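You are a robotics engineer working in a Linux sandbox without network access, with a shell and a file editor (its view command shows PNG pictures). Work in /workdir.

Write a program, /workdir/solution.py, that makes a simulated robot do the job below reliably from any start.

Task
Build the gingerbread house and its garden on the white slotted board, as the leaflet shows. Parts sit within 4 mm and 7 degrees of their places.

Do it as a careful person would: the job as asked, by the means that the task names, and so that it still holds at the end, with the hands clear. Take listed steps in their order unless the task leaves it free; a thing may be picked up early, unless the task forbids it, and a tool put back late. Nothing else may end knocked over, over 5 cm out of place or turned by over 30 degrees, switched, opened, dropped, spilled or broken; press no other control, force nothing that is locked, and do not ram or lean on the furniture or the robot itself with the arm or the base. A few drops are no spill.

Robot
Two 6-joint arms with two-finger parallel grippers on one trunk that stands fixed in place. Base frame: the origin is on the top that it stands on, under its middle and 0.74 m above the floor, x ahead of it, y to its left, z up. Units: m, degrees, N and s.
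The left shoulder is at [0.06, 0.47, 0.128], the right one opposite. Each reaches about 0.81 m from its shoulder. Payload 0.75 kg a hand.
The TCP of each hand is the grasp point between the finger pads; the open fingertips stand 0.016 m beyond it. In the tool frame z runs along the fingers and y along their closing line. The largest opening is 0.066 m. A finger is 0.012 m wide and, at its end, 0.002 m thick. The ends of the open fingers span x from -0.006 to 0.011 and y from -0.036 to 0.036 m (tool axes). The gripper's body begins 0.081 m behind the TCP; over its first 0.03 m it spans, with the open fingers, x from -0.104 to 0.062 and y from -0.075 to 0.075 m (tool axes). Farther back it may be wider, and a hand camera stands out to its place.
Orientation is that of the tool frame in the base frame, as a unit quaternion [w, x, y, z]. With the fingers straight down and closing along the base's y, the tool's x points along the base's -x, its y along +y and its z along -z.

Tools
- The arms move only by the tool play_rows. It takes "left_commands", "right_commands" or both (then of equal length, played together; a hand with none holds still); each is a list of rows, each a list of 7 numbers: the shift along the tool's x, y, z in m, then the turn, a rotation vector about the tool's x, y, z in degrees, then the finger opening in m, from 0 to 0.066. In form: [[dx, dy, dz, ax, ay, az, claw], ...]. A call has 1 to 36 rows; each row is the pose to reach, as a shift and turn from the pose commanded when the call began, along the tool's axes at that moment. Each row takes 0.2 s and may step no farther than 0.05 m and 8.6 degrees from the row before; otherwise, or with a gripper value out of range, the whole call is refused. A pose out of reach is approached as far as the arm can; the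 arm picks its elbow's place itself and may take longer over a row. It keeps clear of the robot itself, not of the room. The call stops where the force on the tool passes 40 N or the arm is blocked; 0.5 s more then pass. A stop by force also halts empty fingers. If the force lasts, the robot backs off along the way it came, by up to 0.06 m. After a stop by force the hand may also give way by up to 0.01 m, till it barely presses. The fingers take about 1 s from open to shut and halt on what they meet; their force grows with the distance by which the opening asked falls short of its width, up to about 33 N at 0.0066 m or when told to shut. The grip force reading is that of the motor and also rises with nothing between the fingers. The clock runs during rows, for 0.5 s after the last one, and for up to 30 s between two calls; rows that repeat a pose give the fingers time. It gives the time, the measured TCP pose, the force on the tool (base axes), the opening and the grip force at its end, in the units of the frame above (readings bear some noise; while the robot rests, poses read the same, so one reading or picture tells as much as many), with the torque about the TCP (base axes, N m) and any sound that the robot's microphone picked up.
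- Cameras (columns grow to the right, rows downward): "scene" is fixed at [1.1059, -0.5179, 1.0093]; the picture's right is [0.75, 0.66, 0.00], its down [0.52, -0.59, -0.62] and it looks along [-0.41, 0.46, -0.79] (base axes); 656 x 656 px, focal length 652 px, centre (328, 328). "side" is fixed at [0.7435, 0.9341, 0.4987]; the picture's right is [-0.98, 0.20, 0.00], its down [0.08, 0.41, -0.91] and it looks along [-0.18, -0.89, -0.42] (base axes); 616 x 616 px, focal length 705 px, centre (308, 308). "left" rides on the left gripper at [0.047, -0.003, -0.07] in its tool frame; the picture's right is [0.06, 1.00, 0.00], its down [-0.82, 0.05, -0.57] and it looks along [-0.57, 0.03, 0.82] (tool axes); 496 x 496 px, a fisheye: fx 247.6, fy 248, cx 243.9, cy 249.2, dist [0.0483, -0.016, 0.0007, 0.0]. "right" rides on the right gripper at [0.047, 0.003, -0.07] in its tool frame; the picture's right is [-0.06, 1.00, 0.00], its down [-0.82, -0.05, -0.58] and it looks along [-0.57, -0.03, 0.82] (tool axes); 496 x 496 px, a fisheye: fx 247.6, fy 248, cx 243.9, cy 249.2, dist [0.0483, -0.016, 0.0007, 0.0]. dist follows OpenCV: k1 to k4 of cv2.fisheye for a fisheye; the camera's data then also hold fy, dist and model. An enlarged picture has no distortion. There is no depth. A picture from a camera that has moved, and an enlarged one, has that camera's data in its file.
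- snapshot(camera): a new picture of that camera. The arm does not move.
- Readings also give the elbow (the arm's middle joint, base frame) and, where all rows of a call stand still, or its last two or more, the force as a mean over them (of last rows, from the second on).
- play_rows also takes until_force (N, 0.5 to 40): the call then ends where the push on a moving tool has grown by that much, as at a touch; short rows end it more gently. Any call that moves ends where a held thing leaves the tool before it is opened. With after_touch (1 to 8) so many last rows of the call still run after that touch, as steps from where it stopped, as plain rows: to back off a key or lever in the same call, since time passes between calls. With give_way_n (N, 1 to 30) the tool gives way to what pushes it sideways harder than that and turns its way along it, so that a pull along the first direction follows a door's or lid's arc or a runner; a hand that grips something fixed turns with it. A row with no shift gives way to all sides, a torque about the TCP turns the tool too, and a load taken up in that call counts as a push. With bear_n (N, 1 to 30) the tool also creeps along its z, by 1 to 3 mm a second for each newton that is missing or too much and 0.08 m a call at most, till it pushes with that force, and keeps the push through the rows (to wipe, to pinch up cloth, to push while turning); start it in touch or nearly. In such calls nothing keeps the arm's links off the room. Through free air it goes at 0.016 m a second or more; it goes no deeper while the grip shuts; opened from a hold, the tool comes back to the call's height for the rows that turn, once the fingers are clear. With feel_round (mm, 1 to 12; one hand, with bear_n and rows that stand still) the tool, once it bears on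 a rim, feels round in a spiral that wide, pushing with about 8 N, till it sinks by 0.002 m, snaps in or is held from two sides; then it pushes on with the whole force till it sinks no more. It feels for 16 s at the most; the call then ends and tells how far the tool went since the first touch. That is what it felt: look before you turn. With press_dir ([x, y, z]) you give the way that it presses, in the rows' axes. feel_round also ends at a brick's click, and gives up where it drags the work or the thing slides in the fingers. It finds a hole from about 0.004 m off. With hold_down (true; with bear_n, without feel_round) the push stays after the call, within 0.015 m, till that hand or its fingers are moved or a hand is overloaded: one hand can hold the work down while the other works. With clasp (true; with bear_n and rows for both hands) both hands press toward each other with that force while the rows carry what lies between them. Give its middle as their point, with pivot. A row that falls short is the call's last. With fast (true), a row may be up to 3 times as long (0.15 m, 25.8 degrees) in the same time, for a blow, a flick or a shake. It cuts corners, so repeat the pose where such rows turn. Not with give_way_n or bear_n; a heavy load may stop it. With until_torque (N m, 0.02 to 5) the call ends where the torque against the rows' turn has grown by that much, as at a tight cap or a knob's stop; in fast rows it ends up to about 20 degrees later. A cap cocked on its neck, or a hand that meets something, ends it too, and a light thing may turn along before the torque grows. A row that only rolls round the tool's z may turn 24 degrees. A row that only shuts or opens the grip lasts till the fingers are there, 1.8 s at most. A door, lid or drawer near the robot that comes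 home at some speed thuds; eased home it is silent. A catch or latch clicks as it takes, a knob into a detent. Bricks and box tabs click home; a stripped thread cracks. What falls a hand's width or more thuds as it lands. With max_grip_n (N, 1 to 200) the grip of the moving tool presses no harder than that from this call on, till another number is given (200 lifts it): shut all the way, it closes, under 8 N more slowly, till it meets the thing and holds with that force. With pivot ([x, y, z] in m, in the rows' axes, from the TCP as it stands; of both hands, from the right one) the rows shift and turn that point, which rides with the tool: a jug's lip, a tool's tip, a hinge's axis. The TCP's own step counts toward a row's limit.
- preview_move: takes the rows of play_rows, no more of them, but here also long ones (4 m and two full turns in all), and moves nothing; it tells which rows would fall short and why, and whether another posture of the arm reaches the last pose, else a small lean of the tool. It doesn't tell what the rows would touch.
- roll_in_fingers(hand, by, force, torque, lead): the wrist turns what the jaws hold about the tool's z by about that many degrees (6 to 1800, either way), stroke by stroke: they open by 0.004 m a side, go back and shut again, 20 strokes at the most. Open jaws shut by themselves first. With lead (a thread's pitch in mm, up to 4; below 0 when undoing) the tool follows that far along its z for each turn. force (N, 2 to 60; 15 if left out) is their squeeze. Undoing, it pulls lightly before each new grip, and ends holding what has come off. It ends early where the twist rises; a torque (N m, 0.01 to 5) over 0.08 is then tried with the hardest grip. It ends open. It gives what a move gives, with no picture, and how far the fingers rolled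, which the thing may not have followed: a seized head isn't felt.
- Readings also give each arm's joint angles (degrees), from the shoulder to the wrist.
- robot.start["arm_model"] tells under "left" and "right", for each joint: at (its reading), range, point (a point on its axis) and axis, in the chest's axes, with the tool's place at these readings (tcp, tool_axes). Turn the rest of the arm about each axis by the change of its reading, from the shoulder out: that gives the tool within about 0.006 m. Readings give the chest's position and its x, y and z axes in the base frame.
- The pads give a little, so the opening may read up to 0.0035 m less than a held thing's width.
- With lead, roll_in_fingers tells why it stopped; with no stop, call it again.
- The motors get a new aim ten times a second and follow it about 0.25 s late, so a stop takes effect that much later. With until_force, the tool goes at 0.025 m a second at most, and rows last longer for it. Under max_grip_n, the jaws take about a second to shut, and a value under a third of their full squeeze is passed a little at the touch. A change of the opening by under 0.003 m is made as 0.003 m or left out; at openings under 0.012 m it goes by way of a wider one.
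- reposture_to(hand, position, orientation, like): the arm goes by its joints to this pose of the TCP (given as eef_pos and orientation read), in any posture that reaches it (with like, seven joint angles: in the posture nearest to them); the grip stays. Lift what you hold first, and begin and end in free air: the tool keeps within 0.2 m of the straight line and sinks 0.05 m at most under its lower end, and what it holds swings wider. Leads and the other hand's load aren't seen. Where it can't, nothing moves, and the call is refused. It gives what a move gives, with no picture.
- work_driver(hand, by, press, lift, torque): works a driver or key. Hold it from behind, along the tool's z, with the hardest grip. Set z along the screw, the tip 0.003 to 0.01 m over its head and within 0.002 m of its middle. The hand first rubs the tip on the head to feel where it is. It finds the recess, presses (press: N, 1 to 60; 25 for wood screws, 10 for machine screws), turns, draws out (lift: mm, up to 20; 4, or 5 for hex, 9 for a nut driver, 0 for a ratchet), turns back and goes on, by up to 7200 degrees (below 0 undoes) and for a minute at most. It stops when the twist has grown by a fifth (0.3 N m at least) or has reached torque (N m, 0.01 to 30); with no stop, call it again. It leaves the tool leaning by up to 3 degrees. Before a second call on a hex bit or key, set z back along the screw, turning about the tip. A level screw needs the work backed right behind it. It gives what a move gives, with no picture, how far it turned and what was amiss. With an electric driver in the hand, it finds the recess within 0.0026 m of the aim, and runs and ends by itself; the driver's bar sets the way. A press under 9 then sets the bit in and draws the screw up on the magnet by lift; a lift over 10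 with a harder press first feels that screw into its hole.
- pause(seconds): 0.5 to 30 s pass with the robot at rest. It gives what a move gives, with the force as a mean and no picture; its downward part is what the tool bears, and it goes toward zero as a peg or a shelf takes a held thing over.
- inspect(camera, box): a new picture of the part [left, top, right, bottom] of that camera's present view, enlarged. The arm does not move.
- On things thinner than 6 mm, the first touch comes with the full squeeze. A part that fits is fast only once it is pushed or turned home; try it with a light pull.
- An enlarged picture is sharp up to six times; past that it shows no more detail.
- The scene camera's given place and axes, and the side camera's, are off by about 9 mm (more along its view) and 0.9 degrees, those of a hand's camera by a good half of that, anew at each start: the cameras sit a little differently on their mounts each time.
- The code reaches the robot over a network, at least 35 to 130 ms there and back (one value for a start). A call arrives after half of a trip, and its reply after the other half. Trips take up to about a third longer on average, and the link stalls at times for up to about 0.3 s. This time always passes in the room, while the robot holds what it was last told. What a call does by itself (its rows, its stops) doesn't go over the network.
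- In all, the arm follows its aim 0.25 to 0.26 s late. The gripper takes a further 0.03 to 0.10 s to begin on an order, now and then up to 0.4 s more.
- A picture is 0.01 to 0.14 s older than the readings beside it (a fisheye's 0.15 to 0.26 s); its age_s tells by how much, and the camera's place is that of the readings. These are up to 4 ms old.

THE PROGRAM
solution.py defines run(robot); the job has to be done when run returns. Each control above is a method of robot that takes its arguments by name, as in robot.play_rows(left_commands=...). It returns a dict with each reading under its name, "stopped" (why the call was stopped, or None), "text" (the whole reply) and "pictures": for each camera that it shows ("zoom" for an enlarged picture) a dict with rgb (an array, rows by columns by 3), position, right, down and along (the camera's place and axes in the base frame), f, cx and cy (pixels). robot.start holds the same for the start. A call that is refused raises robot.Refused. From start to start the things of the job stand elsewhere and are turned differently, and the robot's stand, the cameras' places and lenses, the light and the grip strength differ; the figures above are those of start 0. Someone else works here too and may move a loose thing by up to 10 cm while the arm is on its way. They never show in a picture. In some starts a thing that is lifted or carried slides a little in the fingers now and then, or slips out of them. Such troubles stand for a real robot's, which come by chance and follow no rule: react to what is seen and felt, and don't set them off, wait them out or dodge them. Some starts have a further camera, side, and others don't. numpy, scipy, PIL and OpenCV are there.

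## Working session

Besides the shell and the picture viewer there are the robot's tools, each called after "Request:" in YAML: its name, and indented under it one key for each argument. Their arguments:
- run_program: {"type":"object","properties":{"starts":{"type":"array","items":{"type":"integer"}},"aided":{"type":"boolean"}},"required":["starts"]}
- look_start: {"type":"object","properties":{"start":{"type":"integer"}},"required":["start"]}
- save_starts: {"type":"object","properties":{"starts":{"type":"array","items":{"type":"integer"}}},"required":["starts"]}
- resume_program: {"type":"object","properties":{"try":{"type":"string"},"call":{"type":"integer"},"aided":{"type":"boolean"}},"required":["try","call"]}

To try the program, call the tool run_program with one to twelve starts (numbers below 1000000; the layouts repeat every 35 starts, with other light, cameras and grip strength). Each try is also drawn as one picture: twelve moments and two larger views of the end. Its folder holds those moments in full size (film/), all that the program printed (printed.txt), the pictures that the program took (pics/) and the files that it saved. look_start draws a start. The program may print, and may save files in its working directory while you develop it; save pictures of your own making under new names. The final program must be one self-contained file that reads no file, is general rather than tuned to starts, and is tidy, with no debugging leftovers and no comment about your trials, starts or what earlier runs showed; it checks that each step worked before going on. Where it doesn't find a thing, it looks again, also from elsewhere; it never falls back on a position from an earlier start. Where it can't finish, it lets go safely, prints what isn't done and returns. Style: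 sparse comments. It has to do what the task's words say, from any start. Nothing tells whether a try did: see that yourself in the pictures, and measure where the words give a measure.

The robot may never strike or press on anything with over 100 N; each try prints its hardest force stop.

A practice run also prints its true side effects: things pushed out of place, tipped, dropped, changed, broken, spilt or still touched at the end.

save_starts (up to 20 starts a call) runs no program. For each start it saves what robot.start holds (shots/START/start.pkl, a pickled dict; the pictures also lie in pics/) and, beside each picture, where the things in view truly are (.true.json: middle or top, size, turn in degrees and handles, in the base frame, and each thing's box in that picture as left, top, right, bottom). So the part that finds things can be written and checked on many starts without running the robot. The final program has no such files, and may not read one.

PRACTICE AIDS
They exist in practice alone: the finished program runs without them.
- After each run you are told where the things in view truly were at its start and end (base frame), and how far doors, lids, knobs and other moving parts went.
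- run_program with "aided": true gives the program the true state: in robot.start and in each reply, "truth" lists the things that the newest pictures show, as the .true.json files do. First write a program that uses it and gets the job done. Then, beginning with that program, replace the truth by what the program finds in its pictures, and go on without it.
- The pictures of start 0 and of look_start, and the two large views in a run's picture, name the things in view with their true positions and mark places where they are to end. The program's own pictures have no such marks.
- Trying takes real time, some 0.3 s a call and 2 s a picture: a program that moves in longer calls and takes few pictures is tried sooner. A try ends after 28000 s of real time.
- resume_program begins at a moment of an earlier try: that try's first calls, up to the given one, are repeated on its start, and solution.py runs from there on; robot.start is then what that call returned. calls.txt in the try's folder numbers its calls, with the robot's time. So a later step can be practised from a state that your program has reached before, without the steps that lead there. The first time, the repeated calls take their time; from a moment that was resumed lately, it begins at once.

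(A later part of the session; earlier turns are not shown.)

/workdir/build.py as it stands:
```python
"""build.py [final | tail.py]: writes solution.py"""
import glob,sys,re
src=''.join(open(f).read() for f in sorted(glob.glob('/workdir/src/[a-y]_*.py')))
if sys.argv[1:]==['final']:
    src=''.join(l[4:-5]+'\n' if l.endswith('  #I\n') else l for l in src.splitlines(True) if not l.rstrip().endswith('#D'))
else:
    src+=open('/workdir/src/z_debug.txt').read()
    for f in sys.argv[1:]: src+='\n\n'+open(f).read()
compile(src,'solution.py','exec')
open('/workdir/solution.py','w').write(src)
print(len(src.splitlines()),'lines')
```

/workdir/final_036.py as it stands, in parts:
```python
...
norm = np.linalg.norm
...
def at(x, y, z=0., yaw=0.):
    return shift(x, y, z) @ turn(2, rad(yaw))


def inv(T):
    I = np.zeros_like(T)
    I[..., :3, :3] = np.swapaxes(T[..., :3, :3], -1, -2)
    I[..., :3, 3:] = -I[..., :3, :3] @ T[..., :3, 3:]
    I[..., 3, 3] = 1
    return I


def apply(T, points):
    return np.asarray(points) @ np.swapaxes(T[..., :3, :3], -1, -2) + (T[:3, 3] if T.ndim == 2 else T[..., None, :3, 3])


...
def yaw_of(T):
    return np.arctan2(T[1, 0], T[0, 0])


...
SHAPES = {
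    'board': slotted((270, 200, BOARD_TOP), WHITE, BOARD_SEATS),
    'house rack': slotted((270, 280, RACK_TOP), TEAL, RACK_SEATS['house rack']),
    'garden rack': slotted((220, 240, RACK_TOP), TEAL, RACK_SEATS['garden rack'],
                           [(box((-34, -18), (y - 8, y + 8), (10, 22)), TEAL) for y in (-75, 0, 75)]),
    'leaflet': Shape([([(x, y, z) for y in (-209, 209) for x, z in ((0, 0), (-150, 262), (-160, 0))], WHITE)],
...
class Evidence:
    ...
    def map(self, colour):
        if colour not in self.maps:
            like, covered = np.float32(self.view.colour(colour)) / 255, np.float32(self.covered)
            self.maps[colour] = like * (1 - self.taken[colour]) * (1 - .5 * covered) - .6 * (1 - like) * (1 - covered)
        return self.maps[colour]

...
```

View /workdir/v/a.png

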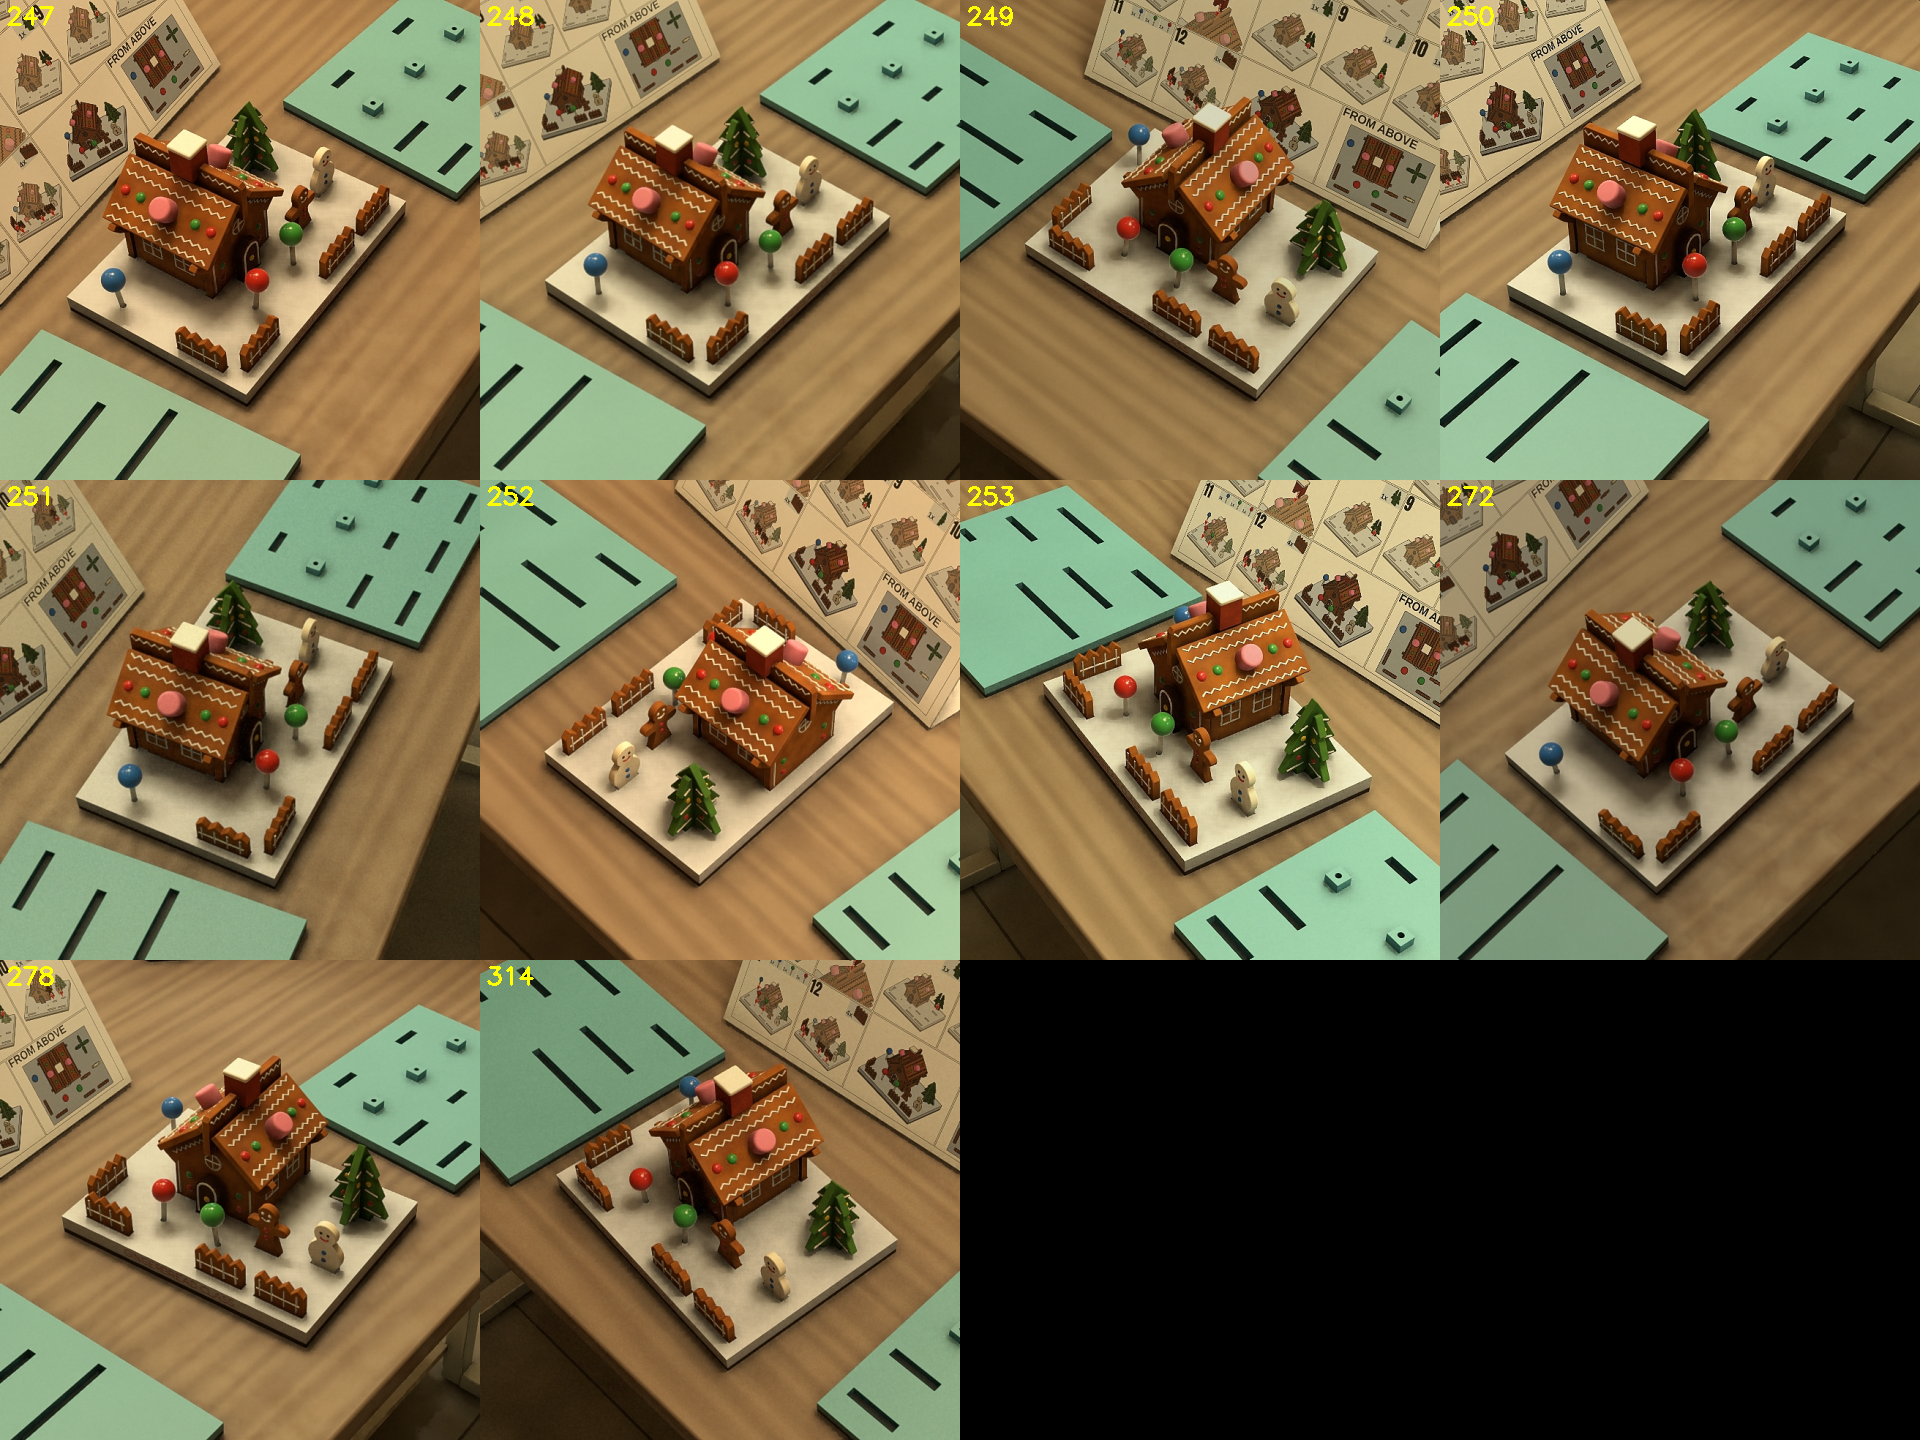

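```bash
cd /workdir && cat > meas.py <<'E'
# meas.py FILE : offsets of true end poses from their places; lines "start: x y yaw | kind x y z yaw ; ..."
import sys,numpy as np
import final_036 as s
for line in open(sys.argv[1]):
    name,rest=line.split(':'); items=[t.split() for t in rest.split(';') if t.strip()]
    b=list(map(float,items[0][1:])); obs=[(t[0].replace('_',' '),np.array(t[1:4],float),float(t[4])) for t in items[1:]]
    seats=[(k,s.apply(T,s.SHAPES[k].centre if k not in('roof',) else s.SHAPES[k].centre),np.degrees(s.yaw_of(T))) for k,T in s.STEPS]
    best=None
    for dy in np.arange(-.5,.51,.1):
        B=s.at(b[0],b[1],0,b[3]+dy); rows=[]
        for k,p,y in obs:
            q=s.apply(s.inv(B),p); c=min([(np.linalg.norm(q[:2]-c[:2]),c,a) for kk,c,a in seats if kk==k],key=lambda r:r[0])
            rows.append((k,c[0],q-c[1],abs((y-b[3]-dy-c[2]+90)%180-90)))
        e=sum(r[1]**2 for r in rows)
        if best is None or e<best[0]: best=e,rows
    rows=best[1]; w=max(rows,key=lambda r:r[1]); a=max(rows,key=lambda r:r[3])
    print(name,'worst shift %.1f (%s)'%(w[1],w[0]),'worst turn %.1f (%s)'%(a[3],a[0]),'roofs',[r[2].round(1).tolist() for r in rows if r[0]=='roof'])
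E
cat > t036.txt <<'E'
272: b 524 39 10 91; wall 490 -20 42 -179; wall 488 57 42 -179; gable 444 18 57 91; gable 535 20 57 91; door 546 20 35 -89; roof 492 -19 102 -179; roof 489 56 102 1; ridge 490 19 113 -179; chimney 490 19 138 1; notched_tree 467 133 48 91; pointed_tree 467 133 62 1; man 555 92 39 91; snowman 543 146 38 91; fence 610 -49 28 91; fence 607 76 28 91
314: b 496 44 10 85; wall 456 -11 42 175; wall 463 66 42 175; gable 415 31 57 85; gable 505 23 57 85; door 517 22 35 -95; roof 457 -10 102 175; roof 464 65 102 -5; ridge 460 28 113 175; chimney 460 28 138 -6; notched_tree 450 143 48 85; pointed_tree 450 144 62 -5; man 533 93 39 85; snowman 527 148 38 85; fence 572 -53 28 85; fence 583 71 28 85
278: b 502 64 10 5; wall 440 94 42 95; wall 518 101 42 -85; gable 475 142 57 -175; gable 483 52 57 -175; door 484 40 35 5; roof 516 101 102 95; roof 441 95 102 95; ridge 479 97 113 -85; chimney 479 96 138 -84; notched_tree 592 128 48 5; pointed_tree 592 128 62 96; man 557 37 39 6; snowman 610 52 38 5; fence 419 -27 28 5; fence 544 -16 28 6
247: b 478 -26 10 89; wall 442 -84 42 179; wall 443 -7 42 179; gable 397 -45 57 89; gable 488 -46 57 89; door 500 -46 35 -90; roof 442 -83 102 -1; roof 444 -8 102 -1; ridge 443 -45 113 179; chimney 443 -45 138 179; notched_tree 424 70 48 89; pointed_tree 424 69 62 -1; man 511 26 39 89; snowman 500 80 38 89; fence 562 8 28 89; fence 563 71 28 89
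248: b 508 -20 10 90; wall 473 -79 42 180; wall 473 -1 42 -180; gable 428 -40 57 90; gable 518 -40 57 90; door 531 -40 35 -90; roof 472 -77 102 -180; roof 473 -2 102 0; ridge 473 -40 113 -180; chimney 473 -40 138 0; notched_tree 453 75 48 90; pointed_tree 454 75 62 1; man 540 32 39 90; snowman 530 86 38 90; fence 592 15 28 90; fence 592 78 28 90
249: b 456 -23 10 90; wall 421 -82 42 -179; wall 420 -4 42 -179; gable 375 -43 57 91; gable 466 -42 57 91; door 478 -43 35 -90; roof 421 -5 102 -179; roof 421 -80 102 1; ridge 421 -42 113 -179; chimney 422 -42 138 1; notched_tree 400 72 48 -90; pointed_tree 400 72 62 0; man 488 29 39 90; snowman 477 83 38 90; fence 540 -112 28 90; fence 540 13 28 90
250: b 516 35 10 87; wall 478 -22 42 178; wall 482 56 42 178; gable 435 18 57 88; gable 525 15 57 88; door 538 14 35 -93; roof 483 54 102 178; roof 480 -21 102 178; ridge 481 17 113 177; chimney 481 17 138 178; notched_tree 465 132 48 -92; pointed_tree 466 132 62 -1; man 551 85 39 87; snowman 542 140 38 87; fence 596 -59 28 87; fence 602 66 28 88
251: b 520 -16 10 87; wall 481 -72 42 177; wall 486 5 42 177; gable 439 -31 57 87; gable 529 -36 57 87; door 541 -37 35 -93; roof 482 -71 102 -3; roof 487 4 102 177; ridge 484 -34 113 177; chimney 484 -34 138 177; notched_tree 471 82 48 87; pointed_tree 471 81 62 -4; man 555 35 39 87; snowman 548 89 38 87; fence 606 14 28 87; fence 610 77 28 87
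252: b 498 43 10 3; wall 438 76 42 -87; wall 516 79 42 -88; gable 475 123 57 3; gable 479 33 57 -178; door 480 20 35 3; roof 440 77 102 -87; roof 515 79 102 93; ridge 478 78 113 -87; chimney 478 77 138 91; notched_tree 591 103 48 -177; pointed_tree 591 103 62 93; man 552 14 39 3; snowman 606 27 38 3; fence 412 -44 28 3; fence 537 -39 28 3
253: b 459 -9 10 86; wall 420 -65 42 177; wall 425 12 42 177; gable 377 -24 57 86; gable 468 -29 57 87; door 480 -30 35 -94; roof 423 11 102 177; roof 420 -64 102 -3; ridge 423 -27 113 177; chimney 423 -27 138 177; notched_tree 410 90 48 86; pointed_tree 410 90 62 -4; man 494 41 39 86; snowman 487 96 38 86; fence 537 -104 28 86; fence 545 21 28 86
E
python3 meas.py t036.txt; head -20 runs/036_start272/calls.txt; grep -il -E 'thud|left the|slip|block' runs/036_*/calls.txt; for r in runs/036_*; do awk '{$1="";$2="";$3=""; print}' $r/calls.txt; done | sed -E 's/[0-9.-]+//g' | sort | uniq -c | sort -rn | head -20
```

```text
272 worst shift 1.9 (roof) worst turn 0.3 (wall) roofs [[0.7, -1.7, -0.0], [-0.2, -0.4, -0.0]]
314 worst shift 1.3 (roof) worst turn 0.9 (chimney) roofs [[0.8, -1.0, -0.0], [0.1, -1.3, -0.0]]
278 worst shift 1.3 (roof) worst turn 0.9 (chimney) roofs [[-0.8, 0.6, -0.0], [0.0, 1.3, -0.0]]
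247 worst shift 1.1 (snowman) worst turn 0.6 (door) roofs [[0.6, 0.4, -0.0], [-0.4, -0.8, -0.0]]
248 worst shift 1.3 (roof) worst turn 1.1 (pointed tree) roofs [[0.9, 0.9, -0.0], [-0.1, 0.0, -0.0]]
249 worst shift 1.5 (chimney) worst turn 0.8 (wall) roofs [[0.1, -0.1, -0.0], [1.1, 0.2, -0.0]]
250 worst shift 1.6 (roof) worst turn 1.5 (pointed tree) roofs [[-0.5, -1.2, -0.0], [0.5, -1.5, -0.0]]
251 worst shift 1.1 (pointed tree) worst turn 0.6 (pointed tree) roofs [[0.9, -0.3, -0.0], [0.0, -0.9, -0.0]]
252 worst shift 2.2 (roof) worst turn 1.5 (chimney) roofs [[1.5, 1.5, -0.0], [0.5, 0.2, -0.0]]
253 worst shift 2.2 (roof) worst turn 0.6 (roof) roofs [[-0.3, 2.2, -0.0], [0.7, 0.5, -0.0]]
1 0.9 s reposture_to
2 6.5 s play_rows
3 9.1 s play_rows
4 10.6 s play_rows
5 10.7 s snapshot
6 12.9 s play_rows
7 13.0 s snapshot
8 13.9 s reposture_to
9 18.1 s play_rows
10 20.5 s play_rows
11 21.9 s play_rows
12 21.9 s snapshot
13 23.7 s play_rows
14 23.8 s snapshot
15 24.1 s snapshot
16 30.8 s inspect
17 30.9 s inspect
18 31.0 s inspect
19 36.1 s play_rows
20 36.2 s snapshot
   4830    play_rows
   1339    snapshot
    839    inspect
     20    reposture_to
```

```bash
cd /workdir && grep -n '^class \|^def ' solution.py | tail -40; sed -n '/^class Job/,$p' solution.py | head -330
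```

```text
212:def slotted(size, colour, seats, extra=()):
288:def section(x0, x1, y0, y1, z):
308:class Body:
363:def lookup(image, u):
371:def camera_pose(picture):
377:class View:
496:class Fit:
709:def rests(kind):
720:def gaps(shape, poses, others):
732:class Evidence:
786:def colour_match(body, views, known):
791:def propose(kind, views, known, count=3):
856:class Interrupted(Exception):
860:class Missing(Interrupted):
867:class Awkward(Interrupted):
871:class Failed(Exception):
875:def chain(q, upper=UPPER, fore=FORE):
884:def solve(T, upper=UPPER, fore=FORE):
894:def strain(q, slack=0.):
901:def torques(q, force=np.zeros(3)):
911:class Arm:
1111:def clearance(shape, poses, others, cap, table=True):
1126:def room(arm, q, others, opening, cap, load=None, table=True):
1135:def raised(arm, q, height):
1145:def route(arm, goal, others, opening):
1179:def pinch(point, frame, tilt):
1184:def symmetries(kind):
1189:def grasps(kind):
1221:def astray(part, T):
1229:def gape(width):
1236:class Stance:
1281:def choose(costs, *stances):
1295:class World:
1675:class Hands(World):
2003:def slid(base, contacts, strokes, steps=10):
2016:def miss(poses, goal):
2022:def nudges(top):
2039:class Pusher(Hands):
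2199:class Job(Pusher):
2465:def run(robot):
class Job(Pusher):
    """Goes through the leaflet's steps. Neither arm reaches the whole board, so the board is slid to each in turn."""

    def __init__(self, robot):
        super().__init__(robot)
        self.built, self.home, self.racks, self.benches, self.berths, self.unseen = {}, {}, {}, {}, {}, []

    def persist(self, action, *args):
        """Carries an action out; after a trouble it takes stock and tries again."""
        trouble = None
        for self.setbacks in range(7):
            try:
                if trouble:
                    self.recover(trouble)
                return action(*args)
            except (Interrupted, self.robot.Refused, np.linalg.LinAlgError) as error:
                trouble = error
        raise Failed(trouble)

    def recover(self, trouble):
        if isinstance(trouble, Missing):
            self.lose(trouble.args[0])
        for arm in self.arms.values():
            if arm.held:
                arm.grip(0)
                if arm.width < 3:
                    self.lose(arm.held)
                    arm.held = None
            elif arm.width > 3 and arm.reply[arm.name + '_grasp_force'] > 5:
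                arm.grip(gape(arm.width))
            self.disengage(arm)
            self.withdraw(arm)
        self.take_stock()
        for arm in self.arms.values():
            if arm.held and isinstance(trouble, Awkward):
                self.stow(arm.held)

    def take_stock(self, closer=()):
        """Finds what has moved, and strikes off the steps whose parts turn up away from their places."""
        self.audit(closer)
        self.hunt(self.lost)
        board, self.unseen = self.named('board')[0], [part for part in self.built.values() if part in self.lost]
        for i, part in list(self.built.items()):
            far, turned = astray(part, board.T @ STEPS[i][1])
            if part in self.things and (far > 7 or turned > rad(15)):
                del self.built[i]
                continue
            if part in self.lost:
                self.regain(part)
            part.parent, part.rel = board, STEPS[i][1]

    def bench(self, arm, rack, steps):
        """The nearest place for the board at which this arm can do these steps with reach to spare."""
        board, leaflet = self.named('board')[0], self.named('leaflet')
        (x0, y0), square = board.T[:2, 3], at(0, 0, 0, 90 * round(yaw_of(board.T) / rad(90)))
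        farthest = OUTERMOST - rack.shape.high[1] - 30 - apply(square, board.shape.corners)[:, 1].max()
        best = (np.inf, None)
        for y in arm.side * np.arange(farthest, 100, -20)[::-1]:
            for x in np.arange(min(max(425, x0 - .45 * abs(y - y0)), 555), 560, 5):
                place = shift(x, y) @ square
                way = np.array([blend(board.T, place, k) for k in np.linspace(.3, 1, 8)])
                if clearance(board.shape, way, leaflet, 20, table=False).min() > 12:
                    break
            T = shift(*18 * unit((place - arm.base)[:2, 3])) @ place
            things, worst = [Body('board', T)] + leaflet + [Body(k, T @ S) for k, S in STEPS], 0
            for i in steps:
                kind, S = STEPS[i]
                costs = grasps(kind)[2]
                stance = Stance(arm, kind, (T @ S)[None], things[:i + 1 + len(leaflet)], SUNK.get(kind, 14) + 25, costs < 4)
                worst = max(worst, choose(costs, stance)[0])
                if worst == np.inf:
                    break
            best = min(best, (min(worst, 99) - abs(y) / 1000, place), key=lambda b: b[0])
            if worst < 5.6:
                break
        return best[1]

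    def berth(self, arm, rack):
        """Where the rack leaves room for the board at this arm's bench."""
        edge = (apply(self.benches[arm], SHAPES['board'].corners)[:, 1] * arm.side).max()
        dy = arm.side * max(min(edge + 38 + rack.shape.high[1], OUTERMOST) - arm.side * rack.T[1, 3], 0)
        x = np.clip(465, rack.T[0, 3] - .4 * abs(dy), rack.T[0, 3] + .2 * abs(dy))
        return at(x, rack.T[1, 3] + dy, 0, np.degrees(yaw_of(rack.T)) * .3)

    def dock(self, arm, bearable=35):
        """Slides the board to this arm's bench. Where no finger can push it the rest of the way, it goes back and comes anew."""
        board, bench, rack = self.named('board')[0], self.benches[arm], self.racks[arm]
        self.slide(rack, self.berths[rack], 25)
        self.slide(board, bench, 15)
        for back in (shift(.3 * (bench - board.T)[0, 3], -130 * arm.side) @ bench, self.benches[self.fellow(arm)]):
            if miss(board.T, bench) > bearable:
                self.slide(board, back, 30)
                self.slide(board, bench, 15)

    def open_steps(self, steps=range(len(STEPS))):
        return [i for i in steps if i not in self.built]

    def sits(self, part, seat):
        far, turned = astray(part, self.named('board')[0].T @ seat)
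        if part.kind == 'ridge' and (far > 4 or abs(part.T[2, 0]) > rad(2)):
            return False
        return far < 3 and turned < rad(6) if part.kind == 'roof' else far < 6 and turned < rad(12)

    def scrutinise(self, arm, part, seat):
        """Looks from two sides at a part that is in or near its seat, and tells whether it sits."""
        before, views, fits = part.T, [], []
        for _ in range(2):
            views += self.peer(arm, part.centre, views, 200)
        views.append(self.zoom(part.centre, 200))
        part.T, part.cov = self.named('board')[0].T @ seat, spread(1.5, 1.5, 2, 1, 1, 1)
        self.loosen(part)
        fit = self.observe(views, part)
        if not fit.sound or fit.share(part) < .4:
            part.T = before
        elif part.kind == 'ridge':
            # A ridge that rides on one gable looks much like one that lies in both, so each case gets a fit of its own.
            for end, slid in ((0, 0), (1, 0), (1, 3), (-1, 0), (-1, -3)):
                part.T = self.named('board')[0].T @ seat @ shift(slid, 0, 3 * abs(end)) @ turn(1, rad(3.8 * end))
                fit = Fit(views, [part], {part: spread(1.3, .8, .3, 3, .15, .7)}, self.things, spacing=2.).refine()
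                fits.append((fit.count([part])[2], part.T))
            part.T = max(fits, key=lambda f: f[0])[1]
        return self.sits(part, seat)

    def step(self, arm, steps):
        i = self.open_steps(steps)[0]
        board, rack, (kind, seat) = self.named('board')[0], self.racks[arm], STEPS[i]
        bearable = 35 if self.setbacks < 3 else 18
        if miss(board.T, self.benches[arm]) > bearable or miss(rack.T, self.berths[rack]) > bearable + 15:
            self.dock(arm, bearable)
        self.give_way(arm)
        if kind == 'chimney' and self.setbacks and not self.scrutinise(arm, self.built[i - 1], STEPS[i - 1][1]):
            del self.built[i - 1]
            return
        if arm.held and arm.held.kind != kind:
            self.stow(arm.held)
        parts = [p for p in self.named(kind) if p not in self.built.values()]
        if not parts:
            raise Interrupted('no %s is to be found' % kind)
        goals = (board.T @ seat)[None]
        part = arm.held or min(parts, key=lambda p: (p.parent is not board, parts[1:] and self.plan(arm, p, goals)[0]))
        if arm.held or astray(part, goals[0])[0] > 12 or not self.scrutinise(arm, part, seat):
            self.fetch(arm, part, board, seat[None])
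            self.fit_in(arm, board, seat[None])
            if not (self.scrutinise(arm, part, seat) if kind == 'ridge' else self.sits(part, seat)):
                raise Interrupted('the %s is not in its place' % kind)
        part.parent, part.rel, self.built[i] = board, seat, part

    def crept(self, allowed):
        """The roofs that lie farther than this from their seats along the ridge, each with its seat."""
        roofs = [(part, STEPS[i][1]) for i, part in self.built.items() if part.kind == 'roof' and part not in self.unseen]
        return [(roof, seat) for roof, seat in roofs if abs((inv(seat) @ roof.rel)[0, 3]) > allowed]

    def centre_roof(self, roof, seat):
        """Slides the roof along the ridge by its knob. One finger does it as the hand closes, while the other stays clear."""
        board, (tools, _, costs), plans = roof.parent, grasps('roof'), []
        costs = costs + np.where(np.abs(tools[:, 0, 1]) > .95, self.whim(len(costs)), np.inf)
        others = self.others(roof) + [Body('roof', board.T @ seat)]
        for arm in self.arms.values():
            stance = Stance(arm, 'roof', (board.T @ seat @ shift(z=3))[None], others, 0, costs < np.inf)
            cost, g, j = choose(costs, stance)
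            plans.append((cost, arm, inv(board.T) @ stance.poses[j] @ tools[g]))
        cost, arm, tool = min(plans, key=lambda plan: plan[0])
        if cost == np.inf:
            return
        self.give_way(arm)
        self.travel(arm, arm.joints(board.T @ tool @ shift(z=-45)), 46)
        for nudges in range(4):
            arm.move(board.T @ tool @ shift(z=-30))
            arm.grip(46)
            roof.doubt(2.5, .5, .3, .3, .3, .5)
            if not self.verify([self.glance(arm)], roof).sound:
                raise Interrupted('the roof is not to be seen')
            creep = (inv(seat) @ roof.rel)[0, 3]
            if abs(creep) < 1.5 or nudges == 3:
                break
            side = np.sign(creep * seat[:3, 0] @ tool[:3, 1])
            for _ in range(3):
                arm.move(*[board.T @ tool @ shift(0, -3.5 * side, z) for z in (-14, 0)])
                _, aside, deeper = apply(inv(board.T @ tool) @ arm.tool.T, PAD) - PAD
                if abs(aside * side + 3.5) < 1 and deeper < 2.5:
                    break
            arm.grip(max(20 - 2 * aside * side, 25))
            arm.grip(38)
            roof.rel = seat
        arm.move(board.T @ tool @ shift(z=-45))
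        self.withdraw(arm)

    def inspect(self, arm, allowed=2.2):
        """Looks at the work from two sides and from the fixed camera, and centres the roofs if they have crept."""
        board, views = self.named('board')[0], []
        self.give_way(arm)
        for _ in range(2):
            views += self.peer(arm, apply(board.T, (0, -25, 40)), views)
        self.withdraw(arm)
        self.take_stock(views)
        roofs = [roof for roof, _ in self.crept(-1)]
        for roof in roofs:
            roof.cov = spread(4, .5, .3, .3, .3, .5)
        self.observe(views + [self.zoom(apply(board.T @ HOUSE, 90 * UP), 200)], *roofs)
        for roof, seat in self.crept(allowed):
            self.centre_roof(roof, seat)

    def build(self, arm, steps):
        self.persist(self.dock, arm)
        if steps is GARDEN:
            self.lanes = []
            self.persist(self.inspect, arm)
        for _ in range(2 * len(steps)):
            if not self.open_steps(steps):
                return
            self.persist(self.step, arm, steps)
            if not self.open_steps(steps):
                self.persist(self.inspect, arm)
        raise Failed('parts do not stay in their places')

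    def make_room(self):
        """Chooses a bench for each arm, and slides the racks aside."""
        right, left = self.arms['right'], self.arms['left']
        board, house, garden = [self.named(k)[0] for k in BASES]
        self.racks = {left: garden, right: house}
        self.benches = {right: self.bench(right, house, BUILDING), left: self.bench(left, garden, GARDEN)}
        self.berths = {rack: self.berth(arm, rack) for arm, rack in self.racks.items()}
        ways = [(rack, rack.T, T) for rack, T in self.berths.items()]
        ways += [(board, T, self.benches[right]) for T in (board.T, self.benches[left])]
        self.lanes = [Body(base.kind, blend(start, end, k)) for base, start, end in ways for k in (0, .25, .5, .75, 1)]
        for rack, T in self.berths.items():
            self.persist(self.slide, rack, T, 22)

    def put_back(self):
        for base in [self.named(k)[0] for k in BASES]:
            turned = wrap(yaw_of(base.T) - yaw_of(self.home[base]))
            self.persist(self.slide, base, self.home[base] @ turn(2, np.clip(turned, -rad(8), rad(8))), 25)
        for arm in self.arms.values():
            self.persist(self.withdraw, arm)

    def work(self):
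        self.survey()
        self.home = {b: b.T for b in self.named(*BASES)}
        for _ in range(3):
            self.make_room()
            if self.open_steps(BUILDING):
                self.build(self.arms['right'], BUILDING)
            self.build(self.arms['left'], GARDEN)
            self.put_back()
            self.persist(self.inspect, self.arms['left'], 2.6)
            if not self.open_steps() and not self.crept(3):
                return

    def wind_up(self):
        """Puts down what is held, and leaves the table as orderly as it can."""
        for arm in self.arms.values():
            with contextlib.suppress(Failed):
                if arm.held:
                    self.persist(lambda: arm.held and self.stow(arm.held))
                self.persist(self.withdraw, arm)
        with contextlib.suppress(Failed):
            if self.home:
                self.put_back()

    def report(self):
        undone = [STEPS[i][0] for i in self.open_steps()] + ['%s (not seen in its place)' % part.kind for part in self.unseen]
        undone += ['centring a roof' for _ in self.crept(4)]
        undone += ['putting the %s back' % b.kind for b, T in self.home.items() if apart(b.T, T)[0] > 45 or apart(b.T, T)[1] > rad(27)]
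        print('Not done: ' + ', '.join(undone) if undone else 'The house and its garden are built.')


def run(robot):
    job = Job(robot)
    try:
        job.work()
    except (Failed, Interrupted) as reason:
        print('Stopped because %s.' % reason)
        job.wind_up()
    job.report()
```

```bash
cd /workdir && cp -r src src_bak12 && python3 build.py x3.py && cat x3.py && df -h /workdir | tail -1
```

```text
2636 lines
RESUME = None
_LOG.update(limit=12, row=5, budget=6000)


def run(robot):
    try:
        robot = Counter(robot)
        job = restore(robot, RESUME) if RESUME else Job(robot)
        job.work()
        job.report()
    except Exception:
        log(traceback.format_exc()); print(traceback.format_exc()[-200:])
/dev/vda        252G   23G   59G  28% /
```

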